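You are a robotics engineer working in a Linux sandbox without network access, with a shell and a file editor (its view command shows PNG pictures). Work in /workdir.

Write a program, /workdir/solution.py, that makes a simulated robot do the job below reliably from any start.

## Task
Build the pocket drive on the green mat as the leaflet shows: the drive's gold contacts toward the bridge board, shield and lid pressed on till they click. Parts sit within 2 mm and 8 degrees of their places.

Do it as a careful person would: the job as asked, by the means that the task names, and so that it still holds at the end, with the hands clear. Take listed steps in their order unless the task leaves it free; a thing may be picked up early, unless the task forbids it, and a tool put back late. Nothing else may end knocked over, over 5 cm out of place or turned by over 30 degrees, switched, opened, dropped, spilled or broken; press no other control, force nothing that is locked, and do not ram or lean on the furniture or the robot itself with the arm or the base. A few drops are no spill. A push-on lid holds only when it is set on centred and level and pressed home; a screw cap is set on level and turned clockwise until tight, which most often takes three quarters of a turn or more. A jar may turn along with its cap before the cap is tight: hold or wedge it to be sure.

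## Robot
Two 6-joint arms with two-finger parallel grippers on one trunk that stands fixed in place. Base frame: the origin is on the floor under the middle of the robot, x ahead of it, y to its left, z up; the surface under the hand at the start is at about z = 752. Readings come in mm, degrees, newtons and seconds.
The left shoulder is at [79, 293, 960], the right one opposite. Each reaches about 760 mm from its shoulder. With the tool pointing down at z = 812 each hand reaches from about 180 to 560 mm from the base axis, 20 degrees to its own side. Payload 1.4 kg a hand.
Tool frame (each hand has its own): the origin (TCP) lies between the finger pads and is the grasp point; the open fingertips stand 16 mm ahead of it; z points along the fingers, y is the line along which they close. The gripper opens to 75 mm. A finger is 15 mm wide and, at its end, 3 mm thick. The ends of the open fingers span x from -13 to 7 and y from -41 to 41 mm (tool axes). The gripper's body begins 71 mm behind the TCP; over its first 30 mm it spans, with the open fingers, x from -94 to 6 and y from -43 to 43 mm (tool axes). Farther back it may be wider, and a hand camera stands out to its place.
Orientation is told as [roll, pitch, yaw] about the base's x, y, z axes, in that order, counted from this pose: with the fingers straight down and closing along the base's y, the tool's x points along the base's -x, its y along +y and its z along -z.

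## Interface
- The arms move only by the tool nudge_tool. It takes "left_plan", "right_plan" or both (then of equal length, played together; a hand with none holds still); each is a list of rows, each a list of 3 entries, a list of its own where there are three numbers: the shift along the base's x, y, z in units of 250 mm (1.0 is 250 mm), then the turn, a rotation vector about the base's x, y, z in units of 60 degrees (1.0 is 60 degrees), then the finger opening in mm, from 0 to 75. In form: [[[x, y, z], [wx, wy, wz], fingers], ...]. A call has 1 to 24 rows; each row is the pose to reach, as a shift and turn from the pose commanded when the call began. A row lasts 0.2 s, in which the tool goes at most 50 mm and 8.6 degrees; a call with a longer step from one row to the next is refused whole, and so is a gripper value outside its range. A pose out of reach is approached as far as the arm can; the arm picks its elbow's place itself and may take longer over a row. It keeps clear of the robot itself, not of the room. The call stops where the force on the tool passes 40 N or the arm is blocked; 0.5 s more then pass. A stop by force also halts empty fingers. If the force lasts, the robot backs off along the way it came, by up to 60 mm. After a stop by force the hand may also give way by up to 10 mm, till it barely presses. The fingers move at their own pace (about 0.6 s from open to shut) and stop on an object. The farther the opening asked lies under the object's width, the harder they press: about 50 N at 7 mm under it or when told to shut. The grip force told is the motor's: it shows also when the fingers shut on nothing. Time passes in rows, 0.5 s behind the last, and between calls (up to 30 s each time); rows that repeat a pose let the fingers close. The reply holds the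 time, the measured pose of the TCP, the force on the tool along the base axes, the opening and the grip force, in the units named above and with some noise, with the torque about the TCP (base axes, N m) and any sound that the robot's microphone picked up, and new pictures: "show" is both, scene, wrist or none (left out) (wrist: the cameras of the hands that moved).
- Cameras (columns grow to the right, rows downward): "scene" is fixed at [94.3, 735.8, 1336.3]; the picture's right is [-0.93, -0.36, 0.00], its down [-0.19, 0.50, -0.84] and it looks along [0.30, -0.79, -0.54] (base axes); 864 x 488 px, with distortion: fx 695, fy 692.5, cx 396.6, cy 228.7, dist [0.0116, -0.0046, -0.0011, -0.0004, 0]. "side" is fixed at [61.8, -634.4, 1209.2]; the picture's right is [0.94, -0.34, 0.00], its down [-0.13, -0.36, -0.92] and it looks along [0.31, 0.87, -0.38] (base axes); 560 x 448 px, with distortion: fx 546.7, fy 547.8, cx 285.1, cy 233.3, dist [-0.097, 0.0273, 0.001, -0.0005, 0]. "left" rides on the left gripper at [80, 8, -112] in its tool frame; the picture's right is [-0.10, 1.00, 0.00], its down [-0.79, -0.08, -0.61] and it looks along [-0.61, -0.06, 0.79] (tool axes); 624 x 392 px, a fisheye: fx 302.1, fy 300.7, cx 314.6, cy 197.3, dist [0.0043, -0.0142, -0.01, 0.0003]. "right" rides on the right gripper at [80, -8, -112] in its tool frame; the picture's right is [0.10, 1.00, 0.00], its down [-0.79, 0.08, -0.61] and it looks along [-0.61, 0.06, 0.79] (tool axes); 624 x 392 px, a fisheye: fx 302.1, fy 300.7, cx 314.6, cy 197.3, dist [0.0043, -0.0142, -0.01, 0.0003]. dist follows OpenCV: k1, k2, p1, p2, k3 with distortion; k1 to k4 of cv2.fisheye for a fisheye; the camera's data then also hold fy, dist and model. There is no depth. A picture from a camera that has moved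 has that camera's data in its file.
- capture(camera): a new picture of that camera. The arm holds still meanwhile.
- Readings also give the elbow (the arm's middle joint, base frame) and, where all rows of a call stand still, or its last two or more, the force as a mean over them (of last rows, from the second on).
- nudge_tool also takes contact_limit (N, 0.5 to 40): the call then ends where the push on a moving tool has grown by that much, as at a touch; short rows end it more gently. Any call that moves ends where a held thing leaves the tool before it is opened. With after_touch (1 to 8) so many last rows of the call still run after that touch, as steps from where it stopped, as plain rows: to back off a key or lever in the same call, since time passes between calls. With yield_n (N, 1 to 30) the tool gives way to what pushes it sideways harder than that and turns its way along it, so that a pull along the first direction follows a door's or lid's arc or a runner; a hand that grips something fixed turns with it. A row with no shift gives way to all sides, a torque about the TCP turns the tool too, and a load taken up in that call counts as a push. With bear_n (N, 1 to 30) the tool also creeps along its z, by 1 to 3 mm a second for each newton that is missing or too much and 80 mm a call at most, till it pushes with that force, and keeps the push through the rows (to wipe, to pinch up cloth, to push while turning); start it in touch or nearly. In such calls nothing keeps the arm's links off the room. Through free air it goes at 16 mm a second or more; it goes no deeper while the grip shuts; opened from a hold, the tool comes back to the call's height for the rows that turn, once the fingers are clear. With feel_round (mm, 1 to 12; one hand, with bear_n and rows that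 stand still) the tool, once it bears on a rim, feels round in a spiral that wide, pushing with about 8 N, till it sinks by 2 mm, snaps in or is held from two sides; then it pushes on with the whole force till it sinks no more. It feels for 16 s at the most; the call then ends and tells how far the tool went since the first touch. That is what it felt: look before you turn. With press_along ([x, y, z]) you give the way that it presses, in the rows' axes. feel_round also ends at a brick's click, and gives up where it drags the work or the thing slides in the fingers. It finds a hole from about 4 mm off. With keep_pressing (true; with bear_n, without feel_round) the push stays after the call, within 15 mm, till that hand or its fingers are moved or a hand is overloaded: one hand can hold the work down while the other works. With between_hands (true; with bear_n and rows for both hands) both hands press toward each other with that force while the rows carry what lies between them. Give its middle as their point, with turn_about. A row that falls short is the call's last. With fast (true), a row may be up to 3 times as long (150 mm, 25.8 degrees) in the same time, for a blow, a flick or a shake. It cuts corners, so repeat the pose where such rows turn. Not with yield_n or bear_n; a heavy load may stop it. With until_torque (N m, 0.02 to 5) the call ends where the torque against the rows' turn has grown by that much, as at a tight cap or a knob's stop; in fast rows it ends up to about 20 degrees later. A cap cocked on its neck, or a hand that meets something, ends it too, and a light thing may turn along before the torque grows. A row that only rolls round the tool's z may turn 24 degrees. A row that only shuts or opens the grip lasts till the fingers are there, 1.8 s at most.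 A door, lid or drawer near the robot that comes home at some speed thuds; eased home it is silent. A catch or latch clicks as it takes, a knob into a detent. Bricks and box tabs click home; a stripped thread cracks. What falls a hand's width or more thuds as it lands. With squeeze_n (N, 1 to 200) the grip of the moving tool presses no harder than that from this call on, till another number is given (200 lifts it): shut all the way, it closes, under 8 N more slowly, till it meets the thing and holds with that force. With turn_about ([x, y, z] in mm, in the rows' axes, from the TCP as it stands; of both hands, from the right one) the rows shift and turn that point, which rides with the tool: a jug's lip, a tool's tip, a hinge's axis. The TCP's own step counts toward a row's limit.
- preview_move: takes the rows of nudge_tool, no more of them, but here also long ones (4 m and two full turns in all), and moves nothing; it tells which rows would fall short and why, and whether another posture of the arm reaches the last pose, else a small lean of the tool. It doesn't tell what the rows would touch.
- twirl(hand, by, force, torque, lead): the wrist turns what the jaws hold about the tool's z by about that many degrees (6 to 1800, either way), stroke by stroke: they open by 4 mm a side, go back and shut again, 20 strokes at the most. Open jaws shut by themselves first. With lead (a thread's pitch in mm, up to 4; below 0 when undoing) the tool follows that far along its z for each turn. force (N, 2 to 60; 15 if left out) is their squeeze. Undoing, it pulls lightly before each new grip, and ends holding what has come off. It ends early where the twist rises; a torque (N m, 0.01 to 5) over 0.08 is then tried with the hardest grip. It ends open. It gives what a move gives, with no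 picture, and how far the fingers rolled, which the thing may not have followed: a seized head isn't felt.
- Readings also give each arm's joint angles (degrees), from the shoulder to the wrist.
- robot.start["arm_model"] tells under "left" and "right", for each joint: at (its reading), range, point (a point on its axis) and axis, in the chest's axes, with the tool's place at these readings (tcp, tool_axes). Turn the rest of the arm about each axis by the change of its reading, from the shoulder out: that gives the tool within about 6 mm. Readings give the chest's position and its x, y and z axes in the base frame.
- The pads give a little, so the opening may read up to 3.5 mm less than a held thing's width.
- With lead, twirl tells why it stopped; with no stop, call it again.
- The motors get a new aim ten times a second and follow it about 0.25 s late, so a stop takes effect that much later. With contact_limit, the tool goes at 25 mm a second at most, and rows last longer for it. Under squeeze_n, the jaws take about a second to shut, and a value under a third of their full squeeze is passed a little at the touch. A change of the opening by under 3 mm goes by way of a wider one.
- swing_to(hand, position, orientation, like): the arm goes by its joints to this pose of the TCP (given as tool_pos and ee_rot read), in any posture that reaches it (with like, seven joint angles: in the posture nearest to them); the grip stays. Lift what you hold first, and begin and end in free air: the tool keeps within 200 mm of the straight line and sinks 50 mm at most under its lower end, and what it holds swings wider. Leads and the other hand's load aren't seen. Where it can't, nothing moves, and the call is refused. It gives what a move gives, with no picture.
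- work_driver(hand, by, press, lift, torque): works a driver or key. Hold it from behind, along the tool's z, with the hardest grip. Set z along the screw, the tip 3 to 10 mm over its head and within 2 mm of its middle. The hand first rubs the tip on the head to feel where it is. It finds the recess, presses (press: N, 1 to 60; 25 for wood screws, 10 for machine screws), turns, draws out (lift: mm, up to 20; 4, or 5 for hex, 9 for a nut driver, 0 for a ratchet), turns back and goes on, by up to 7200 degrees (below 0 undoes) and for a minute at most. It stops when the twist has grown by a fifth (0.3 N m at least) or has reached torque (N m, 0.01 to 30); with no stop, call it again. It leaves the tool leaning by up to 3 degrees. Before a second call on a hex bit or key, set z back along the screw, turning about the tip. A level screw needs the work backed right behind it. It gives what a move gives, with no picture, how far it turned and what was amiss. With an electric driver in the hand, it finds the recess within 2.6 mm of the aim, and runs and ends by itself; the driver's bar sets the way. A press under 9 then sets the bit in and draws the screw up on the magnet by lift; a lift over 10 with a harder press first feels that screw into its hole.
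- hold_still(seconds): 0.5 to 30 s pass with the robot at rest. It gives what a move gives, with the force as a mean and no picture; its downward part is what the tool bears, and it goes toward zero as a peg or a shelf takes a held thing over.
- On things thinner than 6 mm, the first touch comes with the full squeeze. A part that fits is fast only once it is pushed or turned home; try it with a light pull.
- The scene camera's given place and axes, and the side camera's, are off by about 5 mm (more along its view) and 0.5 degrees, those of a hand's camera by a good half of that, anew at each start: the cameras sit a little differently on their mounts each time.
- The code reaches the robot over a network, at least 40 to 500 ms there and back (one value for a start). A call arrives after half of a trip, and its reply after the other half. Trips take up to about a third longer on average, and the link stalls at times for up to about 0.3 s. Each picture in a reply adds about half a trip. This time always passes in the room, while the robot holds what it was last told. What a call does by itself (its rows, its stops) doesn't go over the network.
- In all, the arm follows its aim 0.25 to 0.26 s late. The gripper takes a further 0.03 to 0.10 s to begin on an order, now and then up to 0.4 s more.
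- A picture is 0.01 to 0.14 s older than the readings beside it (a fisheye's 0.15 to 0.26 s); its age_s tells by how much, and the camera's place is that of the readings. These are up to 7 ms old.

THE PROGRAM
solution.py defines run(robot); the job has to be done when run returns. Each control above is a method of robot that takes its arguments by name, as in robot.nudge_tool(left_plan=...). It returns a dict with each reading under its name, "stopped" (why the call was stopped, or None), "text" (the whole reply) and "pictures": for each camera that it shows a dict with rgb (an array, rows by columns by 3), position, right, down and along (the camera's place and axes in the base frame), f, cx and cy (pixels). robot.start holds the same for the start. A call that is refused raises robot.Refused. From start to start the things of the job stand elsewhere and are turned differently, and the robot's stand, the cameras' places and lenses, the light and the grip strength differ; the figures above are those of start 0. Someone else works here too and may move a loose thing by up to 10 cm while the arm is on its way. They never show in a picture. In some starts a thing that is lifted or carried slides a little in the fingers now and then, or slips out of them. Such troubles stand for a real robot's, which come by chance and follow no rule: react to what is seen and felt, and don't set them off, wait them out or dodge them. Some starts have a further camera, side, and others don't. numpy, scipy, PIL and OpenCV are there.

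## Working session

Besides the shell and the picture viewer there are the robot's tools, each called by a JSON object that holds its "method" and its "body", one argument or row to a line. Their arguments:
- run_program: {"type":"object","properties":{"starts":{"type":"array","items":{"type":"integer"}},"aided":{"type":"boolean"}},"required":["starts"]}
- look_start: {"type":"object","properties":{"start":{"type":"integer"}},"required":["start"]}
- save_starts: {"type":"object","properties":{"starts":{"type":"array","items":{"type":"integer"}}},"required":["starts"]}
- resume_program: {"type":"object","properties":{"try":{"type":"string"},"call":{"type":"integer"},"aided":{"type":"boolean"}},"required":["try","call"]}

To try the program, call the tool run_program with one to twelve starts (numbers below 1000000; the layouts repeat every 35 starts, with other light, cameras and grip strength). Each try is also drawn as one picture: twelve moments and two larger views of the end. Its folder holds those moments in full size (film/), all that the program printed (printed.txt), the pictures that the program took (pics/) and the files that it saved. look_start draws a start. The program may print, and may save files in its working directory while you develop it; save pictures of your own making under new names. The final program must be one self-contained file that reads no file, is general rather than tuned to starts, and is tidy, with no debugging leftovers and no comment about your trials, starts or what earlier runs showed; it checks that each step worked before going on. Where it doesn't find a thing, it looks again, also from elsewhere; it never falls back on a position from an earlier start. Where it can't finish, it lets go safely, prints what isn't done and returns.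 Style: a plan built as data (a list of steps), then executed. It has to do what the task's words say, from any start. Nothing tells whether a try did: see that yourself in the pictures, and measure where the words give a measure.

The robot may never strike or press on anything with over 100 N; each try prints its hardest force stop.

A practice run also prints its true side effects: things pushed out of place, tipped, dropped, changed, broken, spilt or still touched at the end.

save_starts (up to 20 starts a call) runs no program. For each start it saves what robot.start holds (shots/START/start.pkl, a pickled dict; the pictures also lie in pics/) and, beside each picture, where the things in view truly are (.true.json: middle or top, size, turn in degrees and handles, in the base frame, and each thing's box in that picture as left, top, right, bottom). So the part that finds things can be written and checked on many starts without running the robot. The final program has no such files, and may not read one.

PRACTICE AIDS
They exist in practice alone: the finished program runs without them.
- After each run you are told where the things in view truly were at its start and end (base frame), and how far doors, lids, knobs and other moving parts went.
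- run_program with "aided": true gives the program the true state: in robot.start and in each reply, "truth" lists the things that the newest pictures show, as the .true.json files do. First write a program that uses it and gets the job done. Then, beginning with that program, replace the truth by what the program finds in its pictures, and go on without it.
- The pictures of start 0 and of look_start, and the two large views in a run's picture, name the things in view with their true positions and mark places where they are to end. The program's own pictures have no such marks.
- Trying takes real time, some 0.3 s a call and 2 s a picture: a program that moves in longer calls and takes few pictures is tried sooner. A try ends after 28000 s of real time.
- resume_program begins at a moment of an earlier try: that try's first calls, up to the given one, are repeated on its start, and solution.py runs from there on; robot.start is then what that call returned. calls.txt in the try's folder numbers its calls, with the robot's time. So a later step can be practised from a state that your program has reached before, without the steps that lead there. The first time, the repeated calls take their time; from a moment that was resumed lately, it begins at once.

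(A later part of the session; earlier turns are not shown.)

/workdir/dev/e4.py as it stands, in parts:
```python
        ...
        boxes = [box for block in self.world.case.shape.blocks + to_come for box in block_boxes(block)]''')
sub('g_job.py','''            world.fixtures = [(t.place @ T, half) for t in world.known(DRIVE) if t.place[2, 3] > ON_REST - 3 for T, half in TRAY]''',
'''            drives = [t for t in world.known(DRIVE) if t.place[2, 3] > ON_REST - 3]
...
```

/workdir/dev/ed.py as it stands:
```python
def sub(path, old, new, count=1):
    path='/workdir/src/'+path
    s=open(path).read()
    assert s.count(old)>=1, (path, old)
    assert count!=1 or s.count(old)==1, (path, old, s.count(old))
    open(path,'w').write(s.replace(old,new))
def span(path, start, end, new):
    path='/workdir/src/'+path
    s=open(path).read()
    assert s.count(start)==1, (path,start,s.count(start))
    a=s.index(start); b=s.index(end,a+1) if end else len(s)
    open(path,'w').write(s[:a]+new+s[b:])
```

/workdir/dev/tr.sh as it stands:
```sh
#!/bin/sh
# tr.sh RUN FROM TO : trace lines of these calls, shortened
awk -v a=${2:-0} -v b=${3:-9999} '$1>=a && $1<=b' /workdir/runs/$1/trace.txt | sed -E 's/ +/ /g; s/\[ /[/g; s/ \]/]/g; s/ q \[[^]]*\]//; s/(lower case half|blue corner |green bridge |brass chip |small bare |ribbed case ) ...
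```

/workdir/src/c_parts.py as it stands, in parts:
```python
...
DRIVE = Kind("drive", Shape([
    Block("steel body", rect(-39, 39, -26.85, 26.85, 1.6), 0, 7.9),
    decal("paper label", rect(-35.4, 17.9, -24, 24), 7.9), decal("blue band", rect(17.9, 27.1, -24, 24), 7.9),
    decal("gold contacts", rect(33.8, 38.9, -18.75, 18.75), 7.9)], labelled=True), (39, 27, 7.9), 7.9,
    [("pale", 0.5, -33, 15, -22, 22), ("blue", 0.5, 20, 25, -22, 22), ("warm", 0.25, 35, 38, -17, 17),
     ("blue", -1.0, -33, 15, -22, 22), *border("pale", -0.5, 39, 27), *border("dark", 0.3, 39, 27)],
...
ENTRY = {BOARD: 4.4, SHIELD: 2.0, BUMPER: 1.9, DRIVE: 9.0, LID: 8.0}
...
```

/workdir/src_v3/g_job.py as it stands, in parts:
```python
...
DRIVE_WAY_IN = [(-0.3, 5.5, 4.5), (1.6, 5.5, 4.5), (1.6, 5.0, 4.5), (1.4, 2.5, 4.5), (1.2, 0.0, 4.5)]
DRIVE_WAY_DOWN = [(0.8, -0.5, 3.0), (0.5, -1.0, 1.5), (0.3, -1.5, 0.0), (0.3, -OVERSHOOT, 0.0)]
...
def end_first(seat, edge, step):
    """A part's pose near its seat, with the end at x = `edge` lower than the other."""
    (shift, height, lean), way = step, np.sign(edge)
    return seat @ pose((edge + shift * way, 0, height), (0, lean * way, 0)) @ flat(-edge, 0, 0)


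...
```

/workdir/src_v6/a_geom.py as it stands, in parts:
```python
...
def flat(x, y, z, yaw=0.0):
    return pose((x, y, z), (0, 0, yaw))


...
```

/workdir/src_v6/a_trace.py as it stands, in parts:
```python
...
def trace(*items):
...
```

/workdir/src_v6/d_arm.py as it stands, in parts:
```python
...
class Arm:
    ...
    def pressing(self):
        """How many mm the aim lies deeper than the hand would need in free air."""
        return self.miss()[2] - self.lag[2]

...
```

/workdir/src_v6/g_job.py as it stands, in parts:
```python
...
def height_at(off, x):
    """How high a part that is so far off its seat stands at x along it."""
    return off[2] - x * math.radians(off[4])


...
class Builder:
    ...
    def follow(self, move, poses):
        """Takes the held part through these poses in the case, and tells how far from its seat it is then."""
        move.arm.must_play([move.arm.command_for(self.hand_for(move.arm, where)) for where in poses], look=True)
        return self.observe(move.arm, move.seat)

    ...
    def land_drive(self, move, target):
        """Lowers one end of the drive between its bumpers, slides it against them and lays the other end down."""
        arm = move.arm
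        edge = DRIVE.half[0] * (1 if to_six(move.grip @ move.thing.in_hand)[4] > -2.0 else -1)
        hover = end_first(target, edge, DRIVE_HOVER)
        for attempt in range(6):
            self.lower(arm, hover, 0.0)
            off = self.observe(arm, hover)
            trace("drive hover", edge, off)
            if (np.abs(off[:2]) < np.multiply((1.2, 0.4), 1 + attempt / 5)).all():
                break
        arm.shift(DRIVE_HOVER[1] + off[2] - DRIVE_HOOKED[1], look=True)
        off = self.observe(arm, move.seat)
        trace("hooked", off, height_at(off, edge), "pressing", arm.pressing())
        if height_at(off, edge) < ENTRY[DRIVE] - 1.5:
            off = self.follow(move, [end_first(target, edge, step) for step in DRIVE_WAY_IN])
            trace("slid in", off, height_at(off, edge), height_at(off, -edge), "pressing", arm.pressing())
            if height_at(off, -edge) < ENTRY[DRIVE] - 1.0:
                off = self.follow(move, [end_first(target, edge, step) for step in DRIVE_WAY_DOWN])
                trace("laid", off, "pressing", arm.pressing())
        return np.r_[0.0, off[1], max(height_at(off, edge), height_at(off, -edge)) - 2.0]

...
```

```bash
cd /workdir; cat src/d_arm.py; cat src/a_geom.py
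```

```text
# ---------------------------------------------------------------- one arm

SHOULDER, UPPER_ARM, FOREARM, CRANK, WRIST_LINK = 20.0, 264.0, 252.24, 13.76, 74.0
WRIST = np.array([44.0, 0.0, 182.3])
TOOL = pose((0, 0, 16), np.diag([-1.0, 1.0, -1.0]))
LIMITS = np.array([[-100, 100], [-25, 118], [36, 170], [-88, 88], [30, 150], [-118, 118]], float)
LEAST_ELBOW, STRETCHED = 32.0, 45.0
# Points of the hand, and the least x at which they keep clear of the beam that carries the arms.
BEAM_GUARD = np.array([[44, 0, 230, 252], [-80, 0, 128, 136], [94, 0, 100, 200]], float)
CARRY_HEIGHT, ARC_HUMP = TABLE + 44.0, 30.0
WIND_UP = 5.0
EMPTY, PAD_GIVE = 0.35, 0.8

# What the readings may hide: joint zeros, sag that goes with posture, play, camera mount, and the arm's own mount.
ZERO, SAG, PLAY, MOUNT, BASE = (slice(i, i + 6) for i in range(0, 30, 6))
ERROR_SIGMAS = np.array([[0.8, 1.1, 1.0, 3.0, 2.5, 2.5], [0.4, 0.4, 0.4, 0.5, 0.4, 0.15], [0.13, 0.1, 0.07, 0.12, 0.14, 0.1],
                         [3.0, 3.0, 3.0, 0.4, 0.4, 0.4], [2.5, 3.0, 3.5, 0.6, 0.7, 0.01]]).ravel()
WRIST_SAG = 0.9
MID_JOINTS = np.array([30.0, 35.0, 100.0, 45.0, 90.0, 0.0])
# The posture in which the readings tell the fingertips' place best.
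HOME_JOINTS = np.array([3.0, 30.0, 100.0, 50.0, 90.0, 3.0])


class Trouble(Exception):
    """A step did not go as it should. Its weight tells how much of the patience it uses up."""
    weight = 1


class OutOfReach(Trouble):
    pass


class NotFound(Trouble):
    weight = 6


def turn_about(axis, degrees):
    """Rotation matrices about one axis, for any number of angles."""
    angle, (i, j) = np.radians(degrees), ((1, 2), (2, 0), (0, 1))[axis]
    turn = np.zeros((*np.shape(angle), 3, 3))
    turn[..., axis, axis] = 1
    turn[..., i, i] = turn[..., j, j] = np.cos(angle)
    turn[..., j, i], turn[..., i, j] = np.sin(angle), -np.sin(angle)
    return turn


def between(start, end, share):
    """A pose on the straight way from one pose to another."""
    turn = Rotation.from_matrix(end[:3, :3] @ start[:3, :3].T).as_rotvec(degrees=True)
    return pose(start[:3, 3] + share * (end[:3, 3] - start[:3, 3]), rot(share * turn) @ start[:3, :3])


def apart(a, b):
    """Distance and angle between two poses."""
    return norm(a[:3, 3] - b[:3, 3]), norm(to_six(inv(a) @ b)[3:])


def line(start, end, rows=1, stride=40.0):
    distance, angle = apart(start, end)
    rows = max(rows, int(distance / stride) + 1, int(angle / 7) + 1)
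    return [between(start, end, (i + 1) / rows) for i in range(rows)]


def off_beam(hands):
    return (hands[..., 0, :3] @ BEAM_GUARD[:, :3].T + hands[..., 0, 3:] - BEAM_GUARD[:, 3]).min(-1)


class Arm:
    """An arm, its camera and its gripper. `read` and `aim` are hand poses as the motors have them; `hand` is true."""

    def __init__(self, robot, name):
        self.robot, self.name, self.side = robot, name, 1 if name == "left" else -1
        self.base = np.array(robot.start["chest position"]).round() + (60, 300 * self.side, 0)
        self.home = pose(self.forward(HOME_JOINTS)[:3, 3])
        self.errors = np.zeros(len(ERROR_SIGMAS))
        self.errors[BASE] = (0, 0, 0, 0.25 * self.side, -0.6, 0)
        self.note(robot.start)
        self.aim, self.lag, self.lessons, self.opening = self.read, np.zeros(6), 0, 75.0
        self.mount = inv(self.read) @ View(robot.start["pictures"][name]).told
        self.tips = inv(self.mount)
        self.held, self.held_width, self.dropped_at, self.snapped, self.shortfalls = None, 0.0, None, False, []

    def note(self, reply):
        turn = Rotation.from_euler("xyz", reply[f"{self.name}_ee_rot"], degrees=True).as_matrix()
        self.read = pose(reply[f"{self.name}_tool_pos"], turn) @ flat(0, 0, -16)
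        self.joints = self.inverse(self.read)
        self.width, self.force = reply[f"{self.name}_gripper_width"], np.array(reply[f"{self.name}_force"])
        self.reply = reply

    def forward(self, joints):
        """Hand poses for any number of sets of joint angles."""
        q = np.moveaxis(joints, -1, 0)
        swing, pitch = turn_about(2, -self.side * q[0]), q[1] + q[2] + q[3]
        angles, links = np.radians(np.stack([q[1], q[1] + q[2] - CRANK, pitch], -1)), (UPPER_ARM, FOREARM, WRIST_LINK)
        hands = np.zeros((*np.shape(pitch), 4, 4))
        turn = hands[..., :3, :3] = (swing @ turn_about(1, pitch - 180) @ turn_about(0, self.side * (q[4] - 90))
                                     @ turn_about(2, self.side * q[5]))
        out, up = (SHOULDER + np.sin(angles) @ links)[..., None], (np.cos(angles) @ links)[..., None]
        hands[..., :3, 3], hands[..., 3, 3] = self.base + swing[..., 0] * out + swing[..., 2] * up - turn @ WRIST, 1
        return hands

    def inverse(self, hands):
        """Joint angles for any number of hand poses. Out of reach, the elbow's angle comes out too small."""
        turn = hands[..., :3, :3]
        x, y, z = np.moveaxis(hands[..., :3, 3] + turn @ WRIST - self.base, -1, 0)
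        swing = np.arctan2(y, x)
        c, s = np.cos(swing)[..., None], np.sin(swing)[..., None]
        out, sideways = c * turn[..., 0, :] + s * turn[..., 1, :], c * turn[..., 1, :] - s * turn[..., 0, :]
        pitch = np.arctan2(out[..., 2], turn[..., 2, 2]) + np.pi
        reach, z = np.hypot(x, y) - SHOULDER - WRIST_LINK * np.sin(pitch), z - WRIST_LINK * np.cos(pitch)
        bend = np.arccos(np.clip((reach ** 2 + z ** 2 - UPPER_ARM ** 2 - FOREARM ** 2) / (2 * UPPER_ARM * FOREARM), -1, 1))
        lift = np.arctan2(reach, z) - np.arctan2(FOREARM * np.sin(bend), UPPER_ARM + FOREARM * np.cos(bend))
        elbow = bend + math.radians(CRANK)
        return np.degrees(np.stack([-self.side * swing, lift, elbow, pitch - lift - elbow,
                                    np.pi / 2 - self.side * np.arcsin(np.clip(sideways[..., 2], -1, 1)),
                                    self.side * np.arctan2(sideways[..., 0], sideways[..., 1])], -1))

    @staticmethod
    def _slack(joints, errors):
        load = (joints - MID_JOINTS) / 60
        load[..., 3] = np.sin(np.radians(joints[..., 1:4].sum(-1)))
        return errors[ZERO] + errors[PLAY] + load * (errors[SAG] + (0, 0, 0, WRIST_SAG, 0, 0))

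    def error_covariance(self):
        mix = np.eye(len(ERROR_SIGMAS))
        mix[BASE, ZERO][:3] = (self.home - self.forward(HOME_JOINTS + np.eye(6)))[:, :3, 3].T
        return mix @ np.diag(ERROR_SIGMAS ** 2) @ mix.T

    def _footing(self, errors):
        return self.home @ from_six(errors[BASE]) @ inv(self.home)

    def camera_at(self, joints, errors):
        frame = self._footing(errors) @ self.forward(joints + self._slack(joints, errors))
        return frame @ self.mount @ from_six(errors[MOUNT])

    @property
    def camera(self):
        return self.camera_at(self.joints, self.errors)

    @property
    def hand(self):
        return self.camera @ self.tips

    def joints_for(self, hands):
        to_tips = self.mount @ from_six(self.errors[MOUNT]) @ self.tips
        true = self.inverse(inv(self._footing(self.errors)) @ hands @ inv(to_tips))
        return true - self._slack(true - self._slack(true, self.errors), self.errors)

    def room(self, hands):
        """How far true hand poses are from the arm's limits, in about degrees; below 0 they cannot be reached."""
        joints = self.joints_for(hands)
        return np.minimum(np.minimum(joints - LIMITS[:, 0], LIMITS[:, 1] - joints).min(-1), off_beam(self.forward(joints)))

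    def command_for(self, hand):
        """The aim at which the hand, on its way down, comes to rest in this true pose."""
        frame = self.forward(self.joints_for(hand))
        return pose(frame[:3, 3] - self.lag[:3], rot(-self.lag[3:]) @ frame[:3, :3])

    def miss(self):
        return np.r_[self.read[:3, 3] - self.aim[:3, 3], to_six(self.read @ inv(self.aim))[3:]]

    def arc(self, start, end):
        """A way that swings round the shoulder and turns each wrist joint evenly, so that none meets its limit.

        It is higher in the middle, as the hand sags while the joints turn fast.
        """
        ends = self.inverse(np.array([start, end]))
        wrists = [carry(T, WRIST) - self.base for T in (start, end)]
        count = 12 + int(np.abs(ends[1] - ends[0]).max() + apart(start, end)[0] / 6)
        way, least = [], [min(10.0, off_beam(T)) for T in (start, end)]
        for share in np.linspace(0, 1, count):
            frame = self.forward(ends[0] + share * (ends[1] - ends[0]))
            wrist = carry(frame, WRIST) - self.base
            wrist[:2] *= np.interp(share, (0, 1), [norm(w[:2]) for w in wrists]) / norm(wrist[:2])
            frame[:2, 3] = (self.base + wrist - frame[:3, :3] @ WRIST)[:2]
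            hump = min(ARC_HUMP, 0.8 * min(share, 1 - share) * apart(start, end)[0])
            frame[2, 3] = max(np.interp(share, (0, 1), (start[2, 3], end[2, 3])), min(start[2, 3], end[2, 3]) + hump)
            frame[0, 3] += max(0.0, np.interp(share, (0, 1), least) - off_beam(frame))
            while frame[2, 3] > min(start[2, 3], end[2, 3]) + 3 and (
                    self.inverse(frame)[3] > LIMITS[3, 1] - 3 or self.inverse(frame)[2] < min(STRETCHED, *ends[:, 2]) - 1):
                frame[2, 3] -= 3
            way.append(frame)
        kept = [start]
        for this, following in zip(way[1:], way[2:]):
            distance, angle = apart(kept[-1], following)
            if distance > 42 or angle > 8 or np.ptp(self.inverse(np.array([kept[-1], following]))[:, 2]) > 8:
                kept.append(this)
        return kept[1:] + [end]

    def drawn_in(self, aim):
        """The aim, as much nearer to the shoulder as it takes not to stretch the arm, which would upset its force sense."""
        inward = self.base[:2] - carry(aim, WRIST)[:2]
        for _ in range(60):
            if self.inverse(moved(aim, self.lag[:3]))[2] >= LEAST_ELBOW:
                break
            aim = moved(aim, (*inward / norm(inward), 0))
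        return aim

    def rows(self, aims, openings):
        start = self.aim @ TOOL
        return [[((tool[:3, 3] - start[:3, 3]) / 250).tolist(), (to_six(tool @ inv(start))[3:] / 60).tolist(), float(gap)]
                for tool, gap in zip((aim @ TOOL for aim in aims), openings)]

    def play(self, aims, opening=None, look=False, **options):
        """Sends the hand through these aims, with one opening for all or one each. Tells whether all were played."""
        openings = list(np.broadcast_to(self.opening if opening is None else opening, len(aims)))
        still = look * (3 if self.inverse(aims[-1])[2] < STRETCHED else 1)
        aims, openings = list(map(self.drawn_in, aims + aims[-1:] * still)), openings + openings[-1:] * still
        while aims:
            count = len(aims) if len(aims) <= 24 else min(24, len(aims) - 4)
            show = {"show": "wrist"} if look and count == len(aims) else {}
            before = self.hand[:3, 3]
            reply = self.robot.nudge_tool(**{f"{self.name}_plan": self.rows(aims[:count], openings[:count])},
                                          **show, **options)
            self.note(reply)
            for sound in re.findall(r"\b(snap|click|pop)", " ".join(re.findall(r"heard.*", reply["text"]))):
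                self.snapped = sound != "pop"
            if "left the tool" in (reply["stopped"] or ""):
                back = before - self.hand[:3, 3]
                self.dropped_at = self.hand[:3, 3] + back * min(0.5, 50 / (norm(back) + 1))
            trace_call(self, aims[count - 1], reply)
            self.aim, self.opening = aims[count - 1], openings[count - 1]
            if reply["stopped"] or "out of reach" in reply["text"]:
                self.aim, self.lag, self.lessons = self.read, np.zeros(6), 0
                return False
            aims, openings = aims[count:], openings[count:]
        return True

    def must_play(self, aims, opening=None, look=False, **options):
        if not self.play(aims, opening, look, **options):
            if self.reply["stopped"]:
                raise Trouble(f"the {self.name} arm stopped: {self.reply['stopped']}")
            self.shortfalls.append(aims[-1])
            raise OutOfReach(f"the {self.name} arm fell short of its aim")
        if self.held is not None and self.opening == 0 and (self.width < EMPTY or abs(self.width - self.held_width) > 1.2):
            raise Trouble(f"the {self.held.kind.name} slipped in the fingers")

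    def learn_lag(self, touching=False):
        """Learns from the last way down how far from its aim the hand comes to rest."""
        if touching and self.pressing() > 5.0:
            return
        self.lessons = 1 if not touching and norm((self.miss() - self.lag)[:3]) > 6 else self.lessons + 1
        gain = np.maximum(1 / self.lessons, (0.35, 0.35, 0.25, 0.5, 0.5, 0.5))
        self.lag += gain * (self.miss() - self.lag) * (np.array([1, 1, 0, 0, 0, 1]) if touching else 1)

    def way_down(self, above, goal):
        """A small swing aside, which takes up the play in the joints always the same way, and then briskly down."""
        out = above[:2, 3] - self.base[:2]
        aside = moved(above, np.array([-out[1], out[0], 0]) * self.side * WIND_UP / norm(out))
        return [aside] * 2 + [above] * 2 + line(above, goal, stride=11)

    def way_up(self, height):
        start = moved(self.aim, (0, 0, max(0.0, height - self.aim[2, 3])))
        return start, line(self.aim, start, rows=2, stride=25) if start[2, 3] > self.aim[2, 3] + 0.5 else []

    def travel(self, hand, opening=None, clearance=0.0):
        """Goes to a true hand pose and takes a picture. If the arm falls short on the way, it sets out once more."""
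        try:
            self._go_over(hand, opening, clearance)
        except OutOfReach:
            self.shortfalls.pop()
            self._go_over(hand, opening, clearance)

    def _go_over(self, hand, opening, clearance):
        goal = self.command_for(hand)
        start, rise = self.way_up(CARRY_HEIGHT + clearance + self.read[2, 3] - self.hand[2, 3])
        hops = [max(8.0, CARRY_HEIGHT + share * clearance - hand[2, 3]) for share in (1, 0.7, 0.4, 0)]
        hop = next((hop for hop in hops if self.room(moved(hand, (0, 0, hop))) > 1), hops[-1])
        down = self.way_down(moved(goal, (0, 0, hop)), goal)
        way = self.arc(start, down[0]) + down[1:]
        openings = [self.opening] * len(rise) + [self.opening if opening is None else opening] * len(way)
        self.must_play(rise + way, openings, look=True)
        self.lessons = min(self.lessons, 1)
        self.learn_lag()

    def drop_to(self, hand, hop, look=True):
        """Comes down to a true hand pose nearby, from `hop` above it."""
        goal = self.command_for(hand)
        start, rise = self.way_up(goal[2, 3] + hop)
        down = self.way_down(moved(goal, (0, 0, hop)), goal)
        over = line(start, moved(down[0], (0, 0, start[2, 3] - down[0][2, 3])), stride=25)
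        self.must_play(rise + over + line(over[-1], down[0], stride=25) + down[2:], look=look)

    def touch(self, hand, hop, depth):
        """Comes down onto something at a true hand pose, and on till the hand is felt to press by so many mm."""
        self.drop_to(moved(hand, (0, 0, -depth - 1.0)), hop + depth + 1.0, look=False)
        for _ in range(3):
            if self.pressing() < depth:
                self.shift(2.0)

    def settle(self, hand, hop, tolerance=0.9):
        """Comes down to a true hand pose in free air, and again until the readings show it within the tolerance."""
        for attempt in range(5):
            self.drop_to(hand, hop, look=False)
            if self.pressing() > 3.5:
                raise Trouble(f"the {self.name} hand met something on its way down")
            self.learn_lag()
            off = np.abs(self.hand[:3, 3] - hand[:3, 3]).max()
            if off < tolerance * (1 + attempt / 4):
                return
        if off > 3.0:
            raise Trouble(f"the {self.name} hand does not come to rest where it should")

    def rise(self, height, opening=None, look=False):
        self.must_play(line(self.aim, moved(self.aim, (0, 0, height)), rows=2, stride=20), opening, look)

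    def shift(self, down, look=False):
        self.must_play(line(self.aim, moved(self.aim, (0, 0, -down)), stride=6), look=look)

    def pressing(self):
        """How many mm the aim lies deeper than the hand would need in free air."""
        return self.miss()[2] - self.lag[2]

    def set_fingers(self, opening, **options):
        self.must_play([self.aim], opening, **options)

    def ease_open(self, opening):
        """Stops pressing before the fingers open, so that the hand does not sink when they do."""
        eased = moved(self.aim, (0, 0, np.clip(self.pressing() + 0.5, 0.0, 25.0)))
        self.play([eased] * 4, [self.opening] * 3 + [opening])
"""Builds the pocket drive: bridge board, shield, four bumpers, drive and lid go onto the lower case half."""
import copy
import dataclasses
import functools
import itertools
import math
import re
from dataclasses import dataclass

import cv2
import numpy as np
from scipy.linalg import block_diag
from scipy.spatial.transform import Rotation

cv2.setNumThreads(1)

# ---------------------------------------------------------------- poses (4 x 4, mm and degrees)

inv = np.linalg.inv
norm = np.linalg.norm


def rot(vector):
    return Rotation.from_rotvec(np.radians(vector)).as_matrix()


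def pose(shift=(0, 0, 0), turn=(0, 0, 0)):
    T = np.eye(4)
    T[:3, :3] = turn if np.ndim(turn) == 2 else rot(turn)
    T[:3, 3] = shift
    return T


def flat(x, y, z, yaw=0.0):
    return pose((x, y, z), (0, 0, yaw))


def from_six(six):
    return pose(six[:3], six[3:])


def to_six(T):
    return np.r_[T[:3, 3], Rotation.from_matrix(T[:3, :3]).as_rotvec(degrees=True)]


def carry(T, points):
    return np.asarray(points, float) @ T[:3, :3].T + T[:3, 3]


def moved(T, shift):
    return pose(T[:3, 3] + shift, T[:3, :3])


def yaw_of(T):
    return math.degrees(math.atan2(T[1, 0] - T[0, 1], T[0, 0] + T[1, 1]))


def tilt_of(T):
    return math.degrees(math.acos(min(1.0, max(-1.0, T[2, 2]))))


def wrap(angle, period=360.0):
    return (angle + period / 2) % period - period / 2


def spread(*sigmas):
    """Information matrix of independent errors with these standard deviations."""
    return np.diag(1.0 / np.square(np.array(sigmas, float)))


def seen_from(T, info):
    """An information matrix on small moves in one frame, for small moves of what has the pose T in that frame."""
    change = np.kron(np.eye(2), T[:3, :3])
    change[:3, 3:] = np.radians(np.cross(T[:3, 3], T[:3, :3].T).T)
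    return change.T @ info @ change
```

```bash
cd /workdir/runs; for d in 027* 028* 029*; do echo "$d: $(grep -E 'slid in|hooked' $d/trace.txt | grep -E 'slid in' | sed -E 's/ +/ /g; s/\[ /[/' | awk '{printf "(%s %s |%s) ", $4,$5,$11}')"; done | cut -c1-200
```

```text
027_start43: 
027_start46: 
027_start47: 
027_start62: 
028_start71: ([-0.6 1.09 |6.59) 
028_start73: ([1.12 -0.38 |-0.10) 
028_start74: ([0.39 -0.22 |6.12) 
028_start75: ([0.95 -0.51 |2.73) 
028_start77: ([0.68 0.19 |7.20) 
028_start78: ([1.08 -0.71 |5.90) 
028_start82: ([0.75 -0.17 |7.33) 
028_start83: ([-0.89 0.46 |6.45) 
028_start85: 
028_start88: ([0.67 0.23 |7.32) 
028_start90: ([1.39 -0.69 |5.47) 
028_start97: ([2.04 -0.42 |6.88) 
029_start111: ([0.79 -0.71 |7.56) 
029_start114: ([0.6 0.44 |6.02) 
029_start116: ([-0.43 1.7 |9.65) ([-2.76 -0.56 |9.54) ([-2.01 1.01 |9.39) ([-2.82 1.36 |9.81) ([-0.16 0.48 |8.57) ([-0.13 1.52 |8.83) ([-1.41 1.78 |8.55) ([-0.42 0.63 |7.96) 
029_start124: ([0.04 1.25 |7.59) 
029_start127: ([0.42 -0.05 |6.23) 
029_start128: ([1.4 0.87 |6.50) 
029_start131: ([1.21 -0.24 |5.05) 
029_start133: ([0.17 0.63 |7.57) ([0.77 0.68 |6.19) ([0.59 0.44 |5.46) 
029_start134: ([-0.14 0.35 |7.43) 
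029_start135: ([1.37 0.72 |5.09) 
029_start136: ([-0.96 0.82 |7.05) 
029_start137: ([0.39 0.46 |7.08) 
```

```bash
cd /workdir/dev; cat > e2.py <<'EOF'
from ed import *
span('g_job.py','''        if height_at(off, edge) < ENTRY[DRIVE] - 1.5:
''','''        return np.r_[0.0, off[1], max(height_at''','''        for _ in range(3):
            if height_at(off, edge) > ENTRY[DRIVE] - 1.5:
                break
            off = self.follow(move, [end_first(target, edge, step) for step in DRIVE_WAY_IN])
            trace("slid in", off, height_at(off, edge), height_at(off, -edge), "pressing", arm.pressing())
            if height_at(off, -edge) < ENTRY[DRIVE] - 1.0:
                off = self.follow(move, [end_first(target, edge, step) for step in DRIVE_WAY_DOWN])
                trace("laid", off, "pressing", arm.pressing())
                break
            target = target @ flat(*np.clip((0.5 * np.sign(edge), 0) - off[:2], (-2.0, -1.2), (2.0, 1.2)), 0)
''')
EOF
python e2.py; cd ..; ./build.sh; V='update|view|tips' W=150 dev/tr.sh 029_start116 50 58 | head -30; V='update|view|tips|truth' W=150 dev/tr.sh 029_start133 0 999 | grep -A7 "slid in" | head -40
```

```text
2630 solution.py
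50 . l 168.10 [436.6 72.5 778.3 18.] miss [-0.6 -1. -0.8] F [4.1 -0.9 -0.8] w 14.30 0.10 
51 . l 170.10 [437.6 72.4 758.2 17.5] miss [0. 0. 0.5] F [-1. 0.1 0.2] w 14.30 0.10 
52 . l 172.60 [438.3 72.3 760. 17.4] miss [0.5 0.1 1.9] F [-0.7 0.6 0.5] w 14.30 0.10 
53 . l 174.10 [438.3 72.5 759.5 17.4] miss [0.5 0.3 1.4] F [0.6 -0.3 2.9] w 1.30 37.50 
53 gripped [0.33 0.43 0.92 0.02 0.14 -0.03] 1.30 2.05
54 . l 175.50 [437.8 72.3 769.4 17.4] miss [-0. 0.2 -2.7] F [0.6 0.6 -1.7] w 1.30 37.30 PIC 
54 held bumper [0.08 0.25 -0. -0. 0. -0.34] 0.39 0.32
55 . l 181.20 [333.9 -44.4 794.6 -119.8] miss [1.2 0.5 -0.1] F [-0.3 1.2 1.5] w 1.30 37.10 
56 . l 182.90 [332.6 -45. 776.8 -119.9] miss [-0.2 -0.5 0.3] F [-0.5 1. 0.5] w 1.30 37.10 PIC 
56 held bumper [0.44 0.01 -0. 0. 0. -0.38] 0.31 0.31
56 board end (0.41 0.98)
56 identify case [342. -42.] (0.36 0.87 True)
56 TROUBLE the case is not where it was 
57 . l 187.70 [332.5 -45.3 776.8 -120.] miss [-0.2 -0.5 0.1] F [-0.7 0.3 0.3] w 1.30 37.10 
58 . l 189.00 [332.1 -46.1 788.7 -120.1] miss [-0.5 -1.1 -3.2] F [0. -0.2 -1.2] w 1.30 37.60 
138 slid in [0.17 0.63 4.29 0.03 4.82 0.33] 1.01 7.57 pressing 0.58
139 . l 426.80 [343.9 -85.1 757.6 -60.2] miss [0.4 -0. 4.] F [-1.1 1.5 4.9] w 53.20 26.30 PIC 
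139 held drive [0.62 0.08 2.72 -0.09 -0.91 0.18] 0.62 0.88
139 TROUBLE the drive does not sit in the fingers as it should 
140 . l 429.20 [343.8 -84.7 757.4 -60.2] miss [0.4 -0. 4.] F [-1.6 2.8 5.4] w 53.20 25.90 
141 . l 430.40 [343.1 -84.7 785.7 -60.2] miss [-0.1 0.8 -2.2] F [2.1 -3.5 -2.1] w 53.20 26.30 
142 . l 434.90 [277.6 108.1 777.8 -119.9] miss [0. 0.6 1.2] F [0.5 0. -0.3] w 53.20 26.50 PIC 
142 held drive [0.58 0.14 2.52 -0.1 -0.81 0.01] 0.47 0.89
--
431 slid in [0.77 0.68 3.81 0.23 3.49 0.13] 1.44 6.19 pressing 0.31
432 . l 1428.90 [340.5 -81.2 763.8 -60.8] miss [-0.4 -1.3 2.6] F [-2.9 2.9 5.4] w 53.00 30.10 PIC 
432 held drive [0.29 0.05 -3.79 -0.02 -1.81 0.15] 0.61 0.93
432 TROUBLE the drive does not sit in the fingers as it should 
433 . l 1431.30 [340.5 -81.1 763.8 -60.8] miss [-0.4 -1.3 2.6] F [-1.9 3.2 5.6] w 53.00 30.10 
434 . l 1432.50 [340.3 -82.1 785.6 -60.9] miss [-0.3 -1.7 -3.6] F [0.8 -0.9 -2.3] w 53.00 29.90 
435 . l 1436.70 [278.2 90.7 777.4 -119.8] miss [0.7 -0.1 0.1] F [0. 0. 1.3] w 53.00 30.50 PIC 
435 held drive [0.09 0.12 -4.21 -0.17 -1.71 0.12] 0.47 0.93
--
459 slid in [0.59 0.44 3.35 -0.15 3.1 0.26] 1.24 5.46 pressing -0.14
460 . l 1518.60 [340.8 -81.5 763.9 -60.8] miss [0.2 -1.8 3.1] F [-1.8 2.7 5.2] w 53.00 31.80 PIC 
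460 held drive [0.75 0.14 -2.85 0.1 -2.03 0.05] 0.59 0.93
460 laid [0.15 0.47 0.41 0.04 -0.53 0.15] pressing 2.80
461 . l 1521.90 [341.5 -81.4 764.3 -60.7] miss [0.7 -1.8 0.1] F [-0.3 0.1 1.5] w 58.80 0.10 
462 . l 1523.10 [341.2 -80.9 778.7 -60.7] miss [0.5 -0.9 -3.4] F [1.5 -2.4 -1.2] w 58.80 0.10 
462 ===== check the drive
463 . l 1527.20 [312. -92.1 793.2 -119.6] miss [0.9 -1.1 0.8] F [-0.7 0.5 0.7] w 75.20 0.00 PIC 
```

```bash
cd /workdir; V='view|tips' W=170 dev/tr.sh 029_start116 56 75 | grep -v " \. [lr] " | head -50;  V='view|tips' W=170 dev/tr.sh 029_start116 0 55 | grep -E "update case|truth half" | tail -12
```

```text
56 held bumper [0.44 0.01 -0. 0. 0. -0.38] 0.31 0.31
56 update case [-0.43 0.33 0.78 3.27 -0.2 -0.3] 70.56 0.36 0.87
56 update case [-0.43 0.33 0.78 3.27 -0.2 -0.3] 46.85 0.36 0.87
56 board end (0.41 0.98)
56 identify case [342. -42.] (0.36 0.87 True)
56 update case [0. -0. 0.88 3.54 -0.17 0.] 43.12 0.36 0.87
56 TROUBLE the case is not where it was 
59 held bumper [0.34 -0.06 -0. 0. 0. -0.17] 0.29 0.32
62 ===== find the parts
62 found case False True [339.58 -44.49 752.03 0. 0. 59.58]
62 found lid True False [566.39 -47.8 751.97 -0. -0. -50.81]
62 found bumper True True [308.39 50.35 752. 0. 0. 119.82]
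62 found bumper True False [439.58 -47.99 752. -0. 0. 14.32]
62 found bumper True False [407.65 110.19 752. 0. 0. -27.39]
62 found bumper True False [366.14 45.05 752. -0. 0. -5.23]
62 found drive True False [504.93 247.91 765.76 0.02 -0.04 -96.19]
62 ===== stand up parts that fell or sit askew
63 board end (0.41 0.99)
63 search case (0 0 1) [341. -43. 752.] False (0.32 1.00 True)
65 examined case 0 ((0 [0.31 0.3 0.3])) [339.18 -44.93 752.73 0.84 0.92 59.44]
65 truth half 341,-44 y60 t0 z0 | lid 568,-46 y-51 t0 z0
66 update case [-0.41 0.32 0.33 0.08 -0.14 0.08] 0.27 0.31 0.80
66 search bumper (0 0 1) [309. 49. 752.] True (0.37 1.00 True)
66 search bumper (-0.00 -1.00 -0.00) [309. 49. 752.] True (0.44 1.00 True)
66 search bumper (-1.00 -0.00 -0.00) [309. 49. 752.] True (0.49 1.00 True)
66 search bumper (0.00 -0.00 -1.00) [309. 49. 752.] True (0.53 1.00 True)
66 search bumper (0.74 0.00 -0.67) [309. 49. 752.] True (0.59 1.00 True)
67 update case [0.64 -0.43 0.16 0.42 -0.64 -0.13] 5.76 0.24 0.78
69 update case [-0.07 0.8 -0.79 0.88 0.03 -0.4] 7.71 0.28 0.99
69 examined bumper 0 ((0 [0.37 0.26 0.34]) (1 [0.48 0.49 0.38]) (3 [0.53 0.65 0.65]) (3 [0.56 0.53 0.78])) [308.78 49.24 752. -0. -0. 120.55]
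69 truth bumper 310,50 y120 t0 z0 | bumper 367,46 y-5 t0 z0 | bumper 441,-47 y15 t0 z0 | bumper 409,111 y-27 t0 z0
69 ===== bring the case within reach
69 ===== bridge board onto its pins
69 ===== check the bridge board
70 update case [0.36 0.34 0.7 1.8 -1.11 0.03] 30.22 0.37 0.70
70 checked bridge board [-0.16 0.24 -0.14 -0.81 2.79 0.31] 0.67 False
71 update case [0.55 1.09 0.86 1.23 -1.43 0.35] 25.30 0.29 1.00
71 checked bridge board [-0.23 0.25 0.35 0.09 2.89 0.42] 0.89 True
71 truth bumper 310,50 y120 t0 z0 | bumper 367,46 y-5 t0 z0 | bumper 441,-47 y15 t0 z0 | bumper 409,111 y-27 t0 z0 | board in 42.5,0.3 y0 t0 z4 | drive 505,250 y-96 t0 z1
71 ===== shield over the chip
71 ===== press the shield till it clicks
71 ===== bumper 1 into its pocket
71 move left bumper [5.5 -7.8 6.6 0. 0. 90.] [296.13 -73.58 754.34 0.01 -0.01 149.55] 1.89 True
72 update case [1. 0.77 -0.19 0.48 0.38 -0.31] 6.89 0.32 0.87
72 update bumper [-0.27 0.58 -0.1 0.15 0.65 -0.04] 0.28 0.49 1.00
72 pick bumper [308.56 48.99 752. -0. 0. 120.36] moved 0.34 0.19
72 truth bumper 310,50 y120 t0 z0 | bumper 367,46 y-5 t0 z0 | bumper 441,-47 y15 t0 z0 | bumper 409,111 y-27 t0 z0
75 gripped [-0.73 -0.21 0.59 0. 0.18 0.18] 1.30 2.05
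27 truth half 341,-44 y60 t0 z0 | board in 43.9,-0.1 y0 t0 z5
28 update case [-0.06 -0.1 -0.34 0.12 0.17 0.] 0.68 0.22 0.59
28 truth half 341,-44 y60 t0 z0 | board in 43.4,0.8 y0 t0 z4
31 update case [-0.22 -0.44 0.49 -0.35 -0.03 0.03] 0.81 0.26 0.92
32 update case [-1.39 0.52 0.57 0.14 0.57 -0.3] 3.06 0.22 0.99
38 update case [-0.68 0.23 0.05 0.17 -0.01 0.] 0.57 0.19 0.93
40 update case [0. 0.32 -0.9 0.31 0.08 -0.01] 1.97 0.21 0.90
41 update case [-0.39 -0.21 0.41 -0.01 0.19 -0.11] 0.63 0.23 0.71
42 update case [-0.2 0.23 -0.84 0.07 -0.07 -0.01] 1.32 0.25 0.70
42 truth half 341,-44 y60 t0 z0 | board in 43.0,-0.6 y0 t5 z4 | shield in 42.5,8.4 y-89 t1 z7
45 update case [-0.31 -0.19 1.07 0.07 -0.68 0.08] 6.43 0.30 0.94
48 truth half 341,-44 y60 t0 z0 | board in 42.5,0.3 y0 t0 z4 | shield in 41.6,7.9 y-90 t0 z6
```

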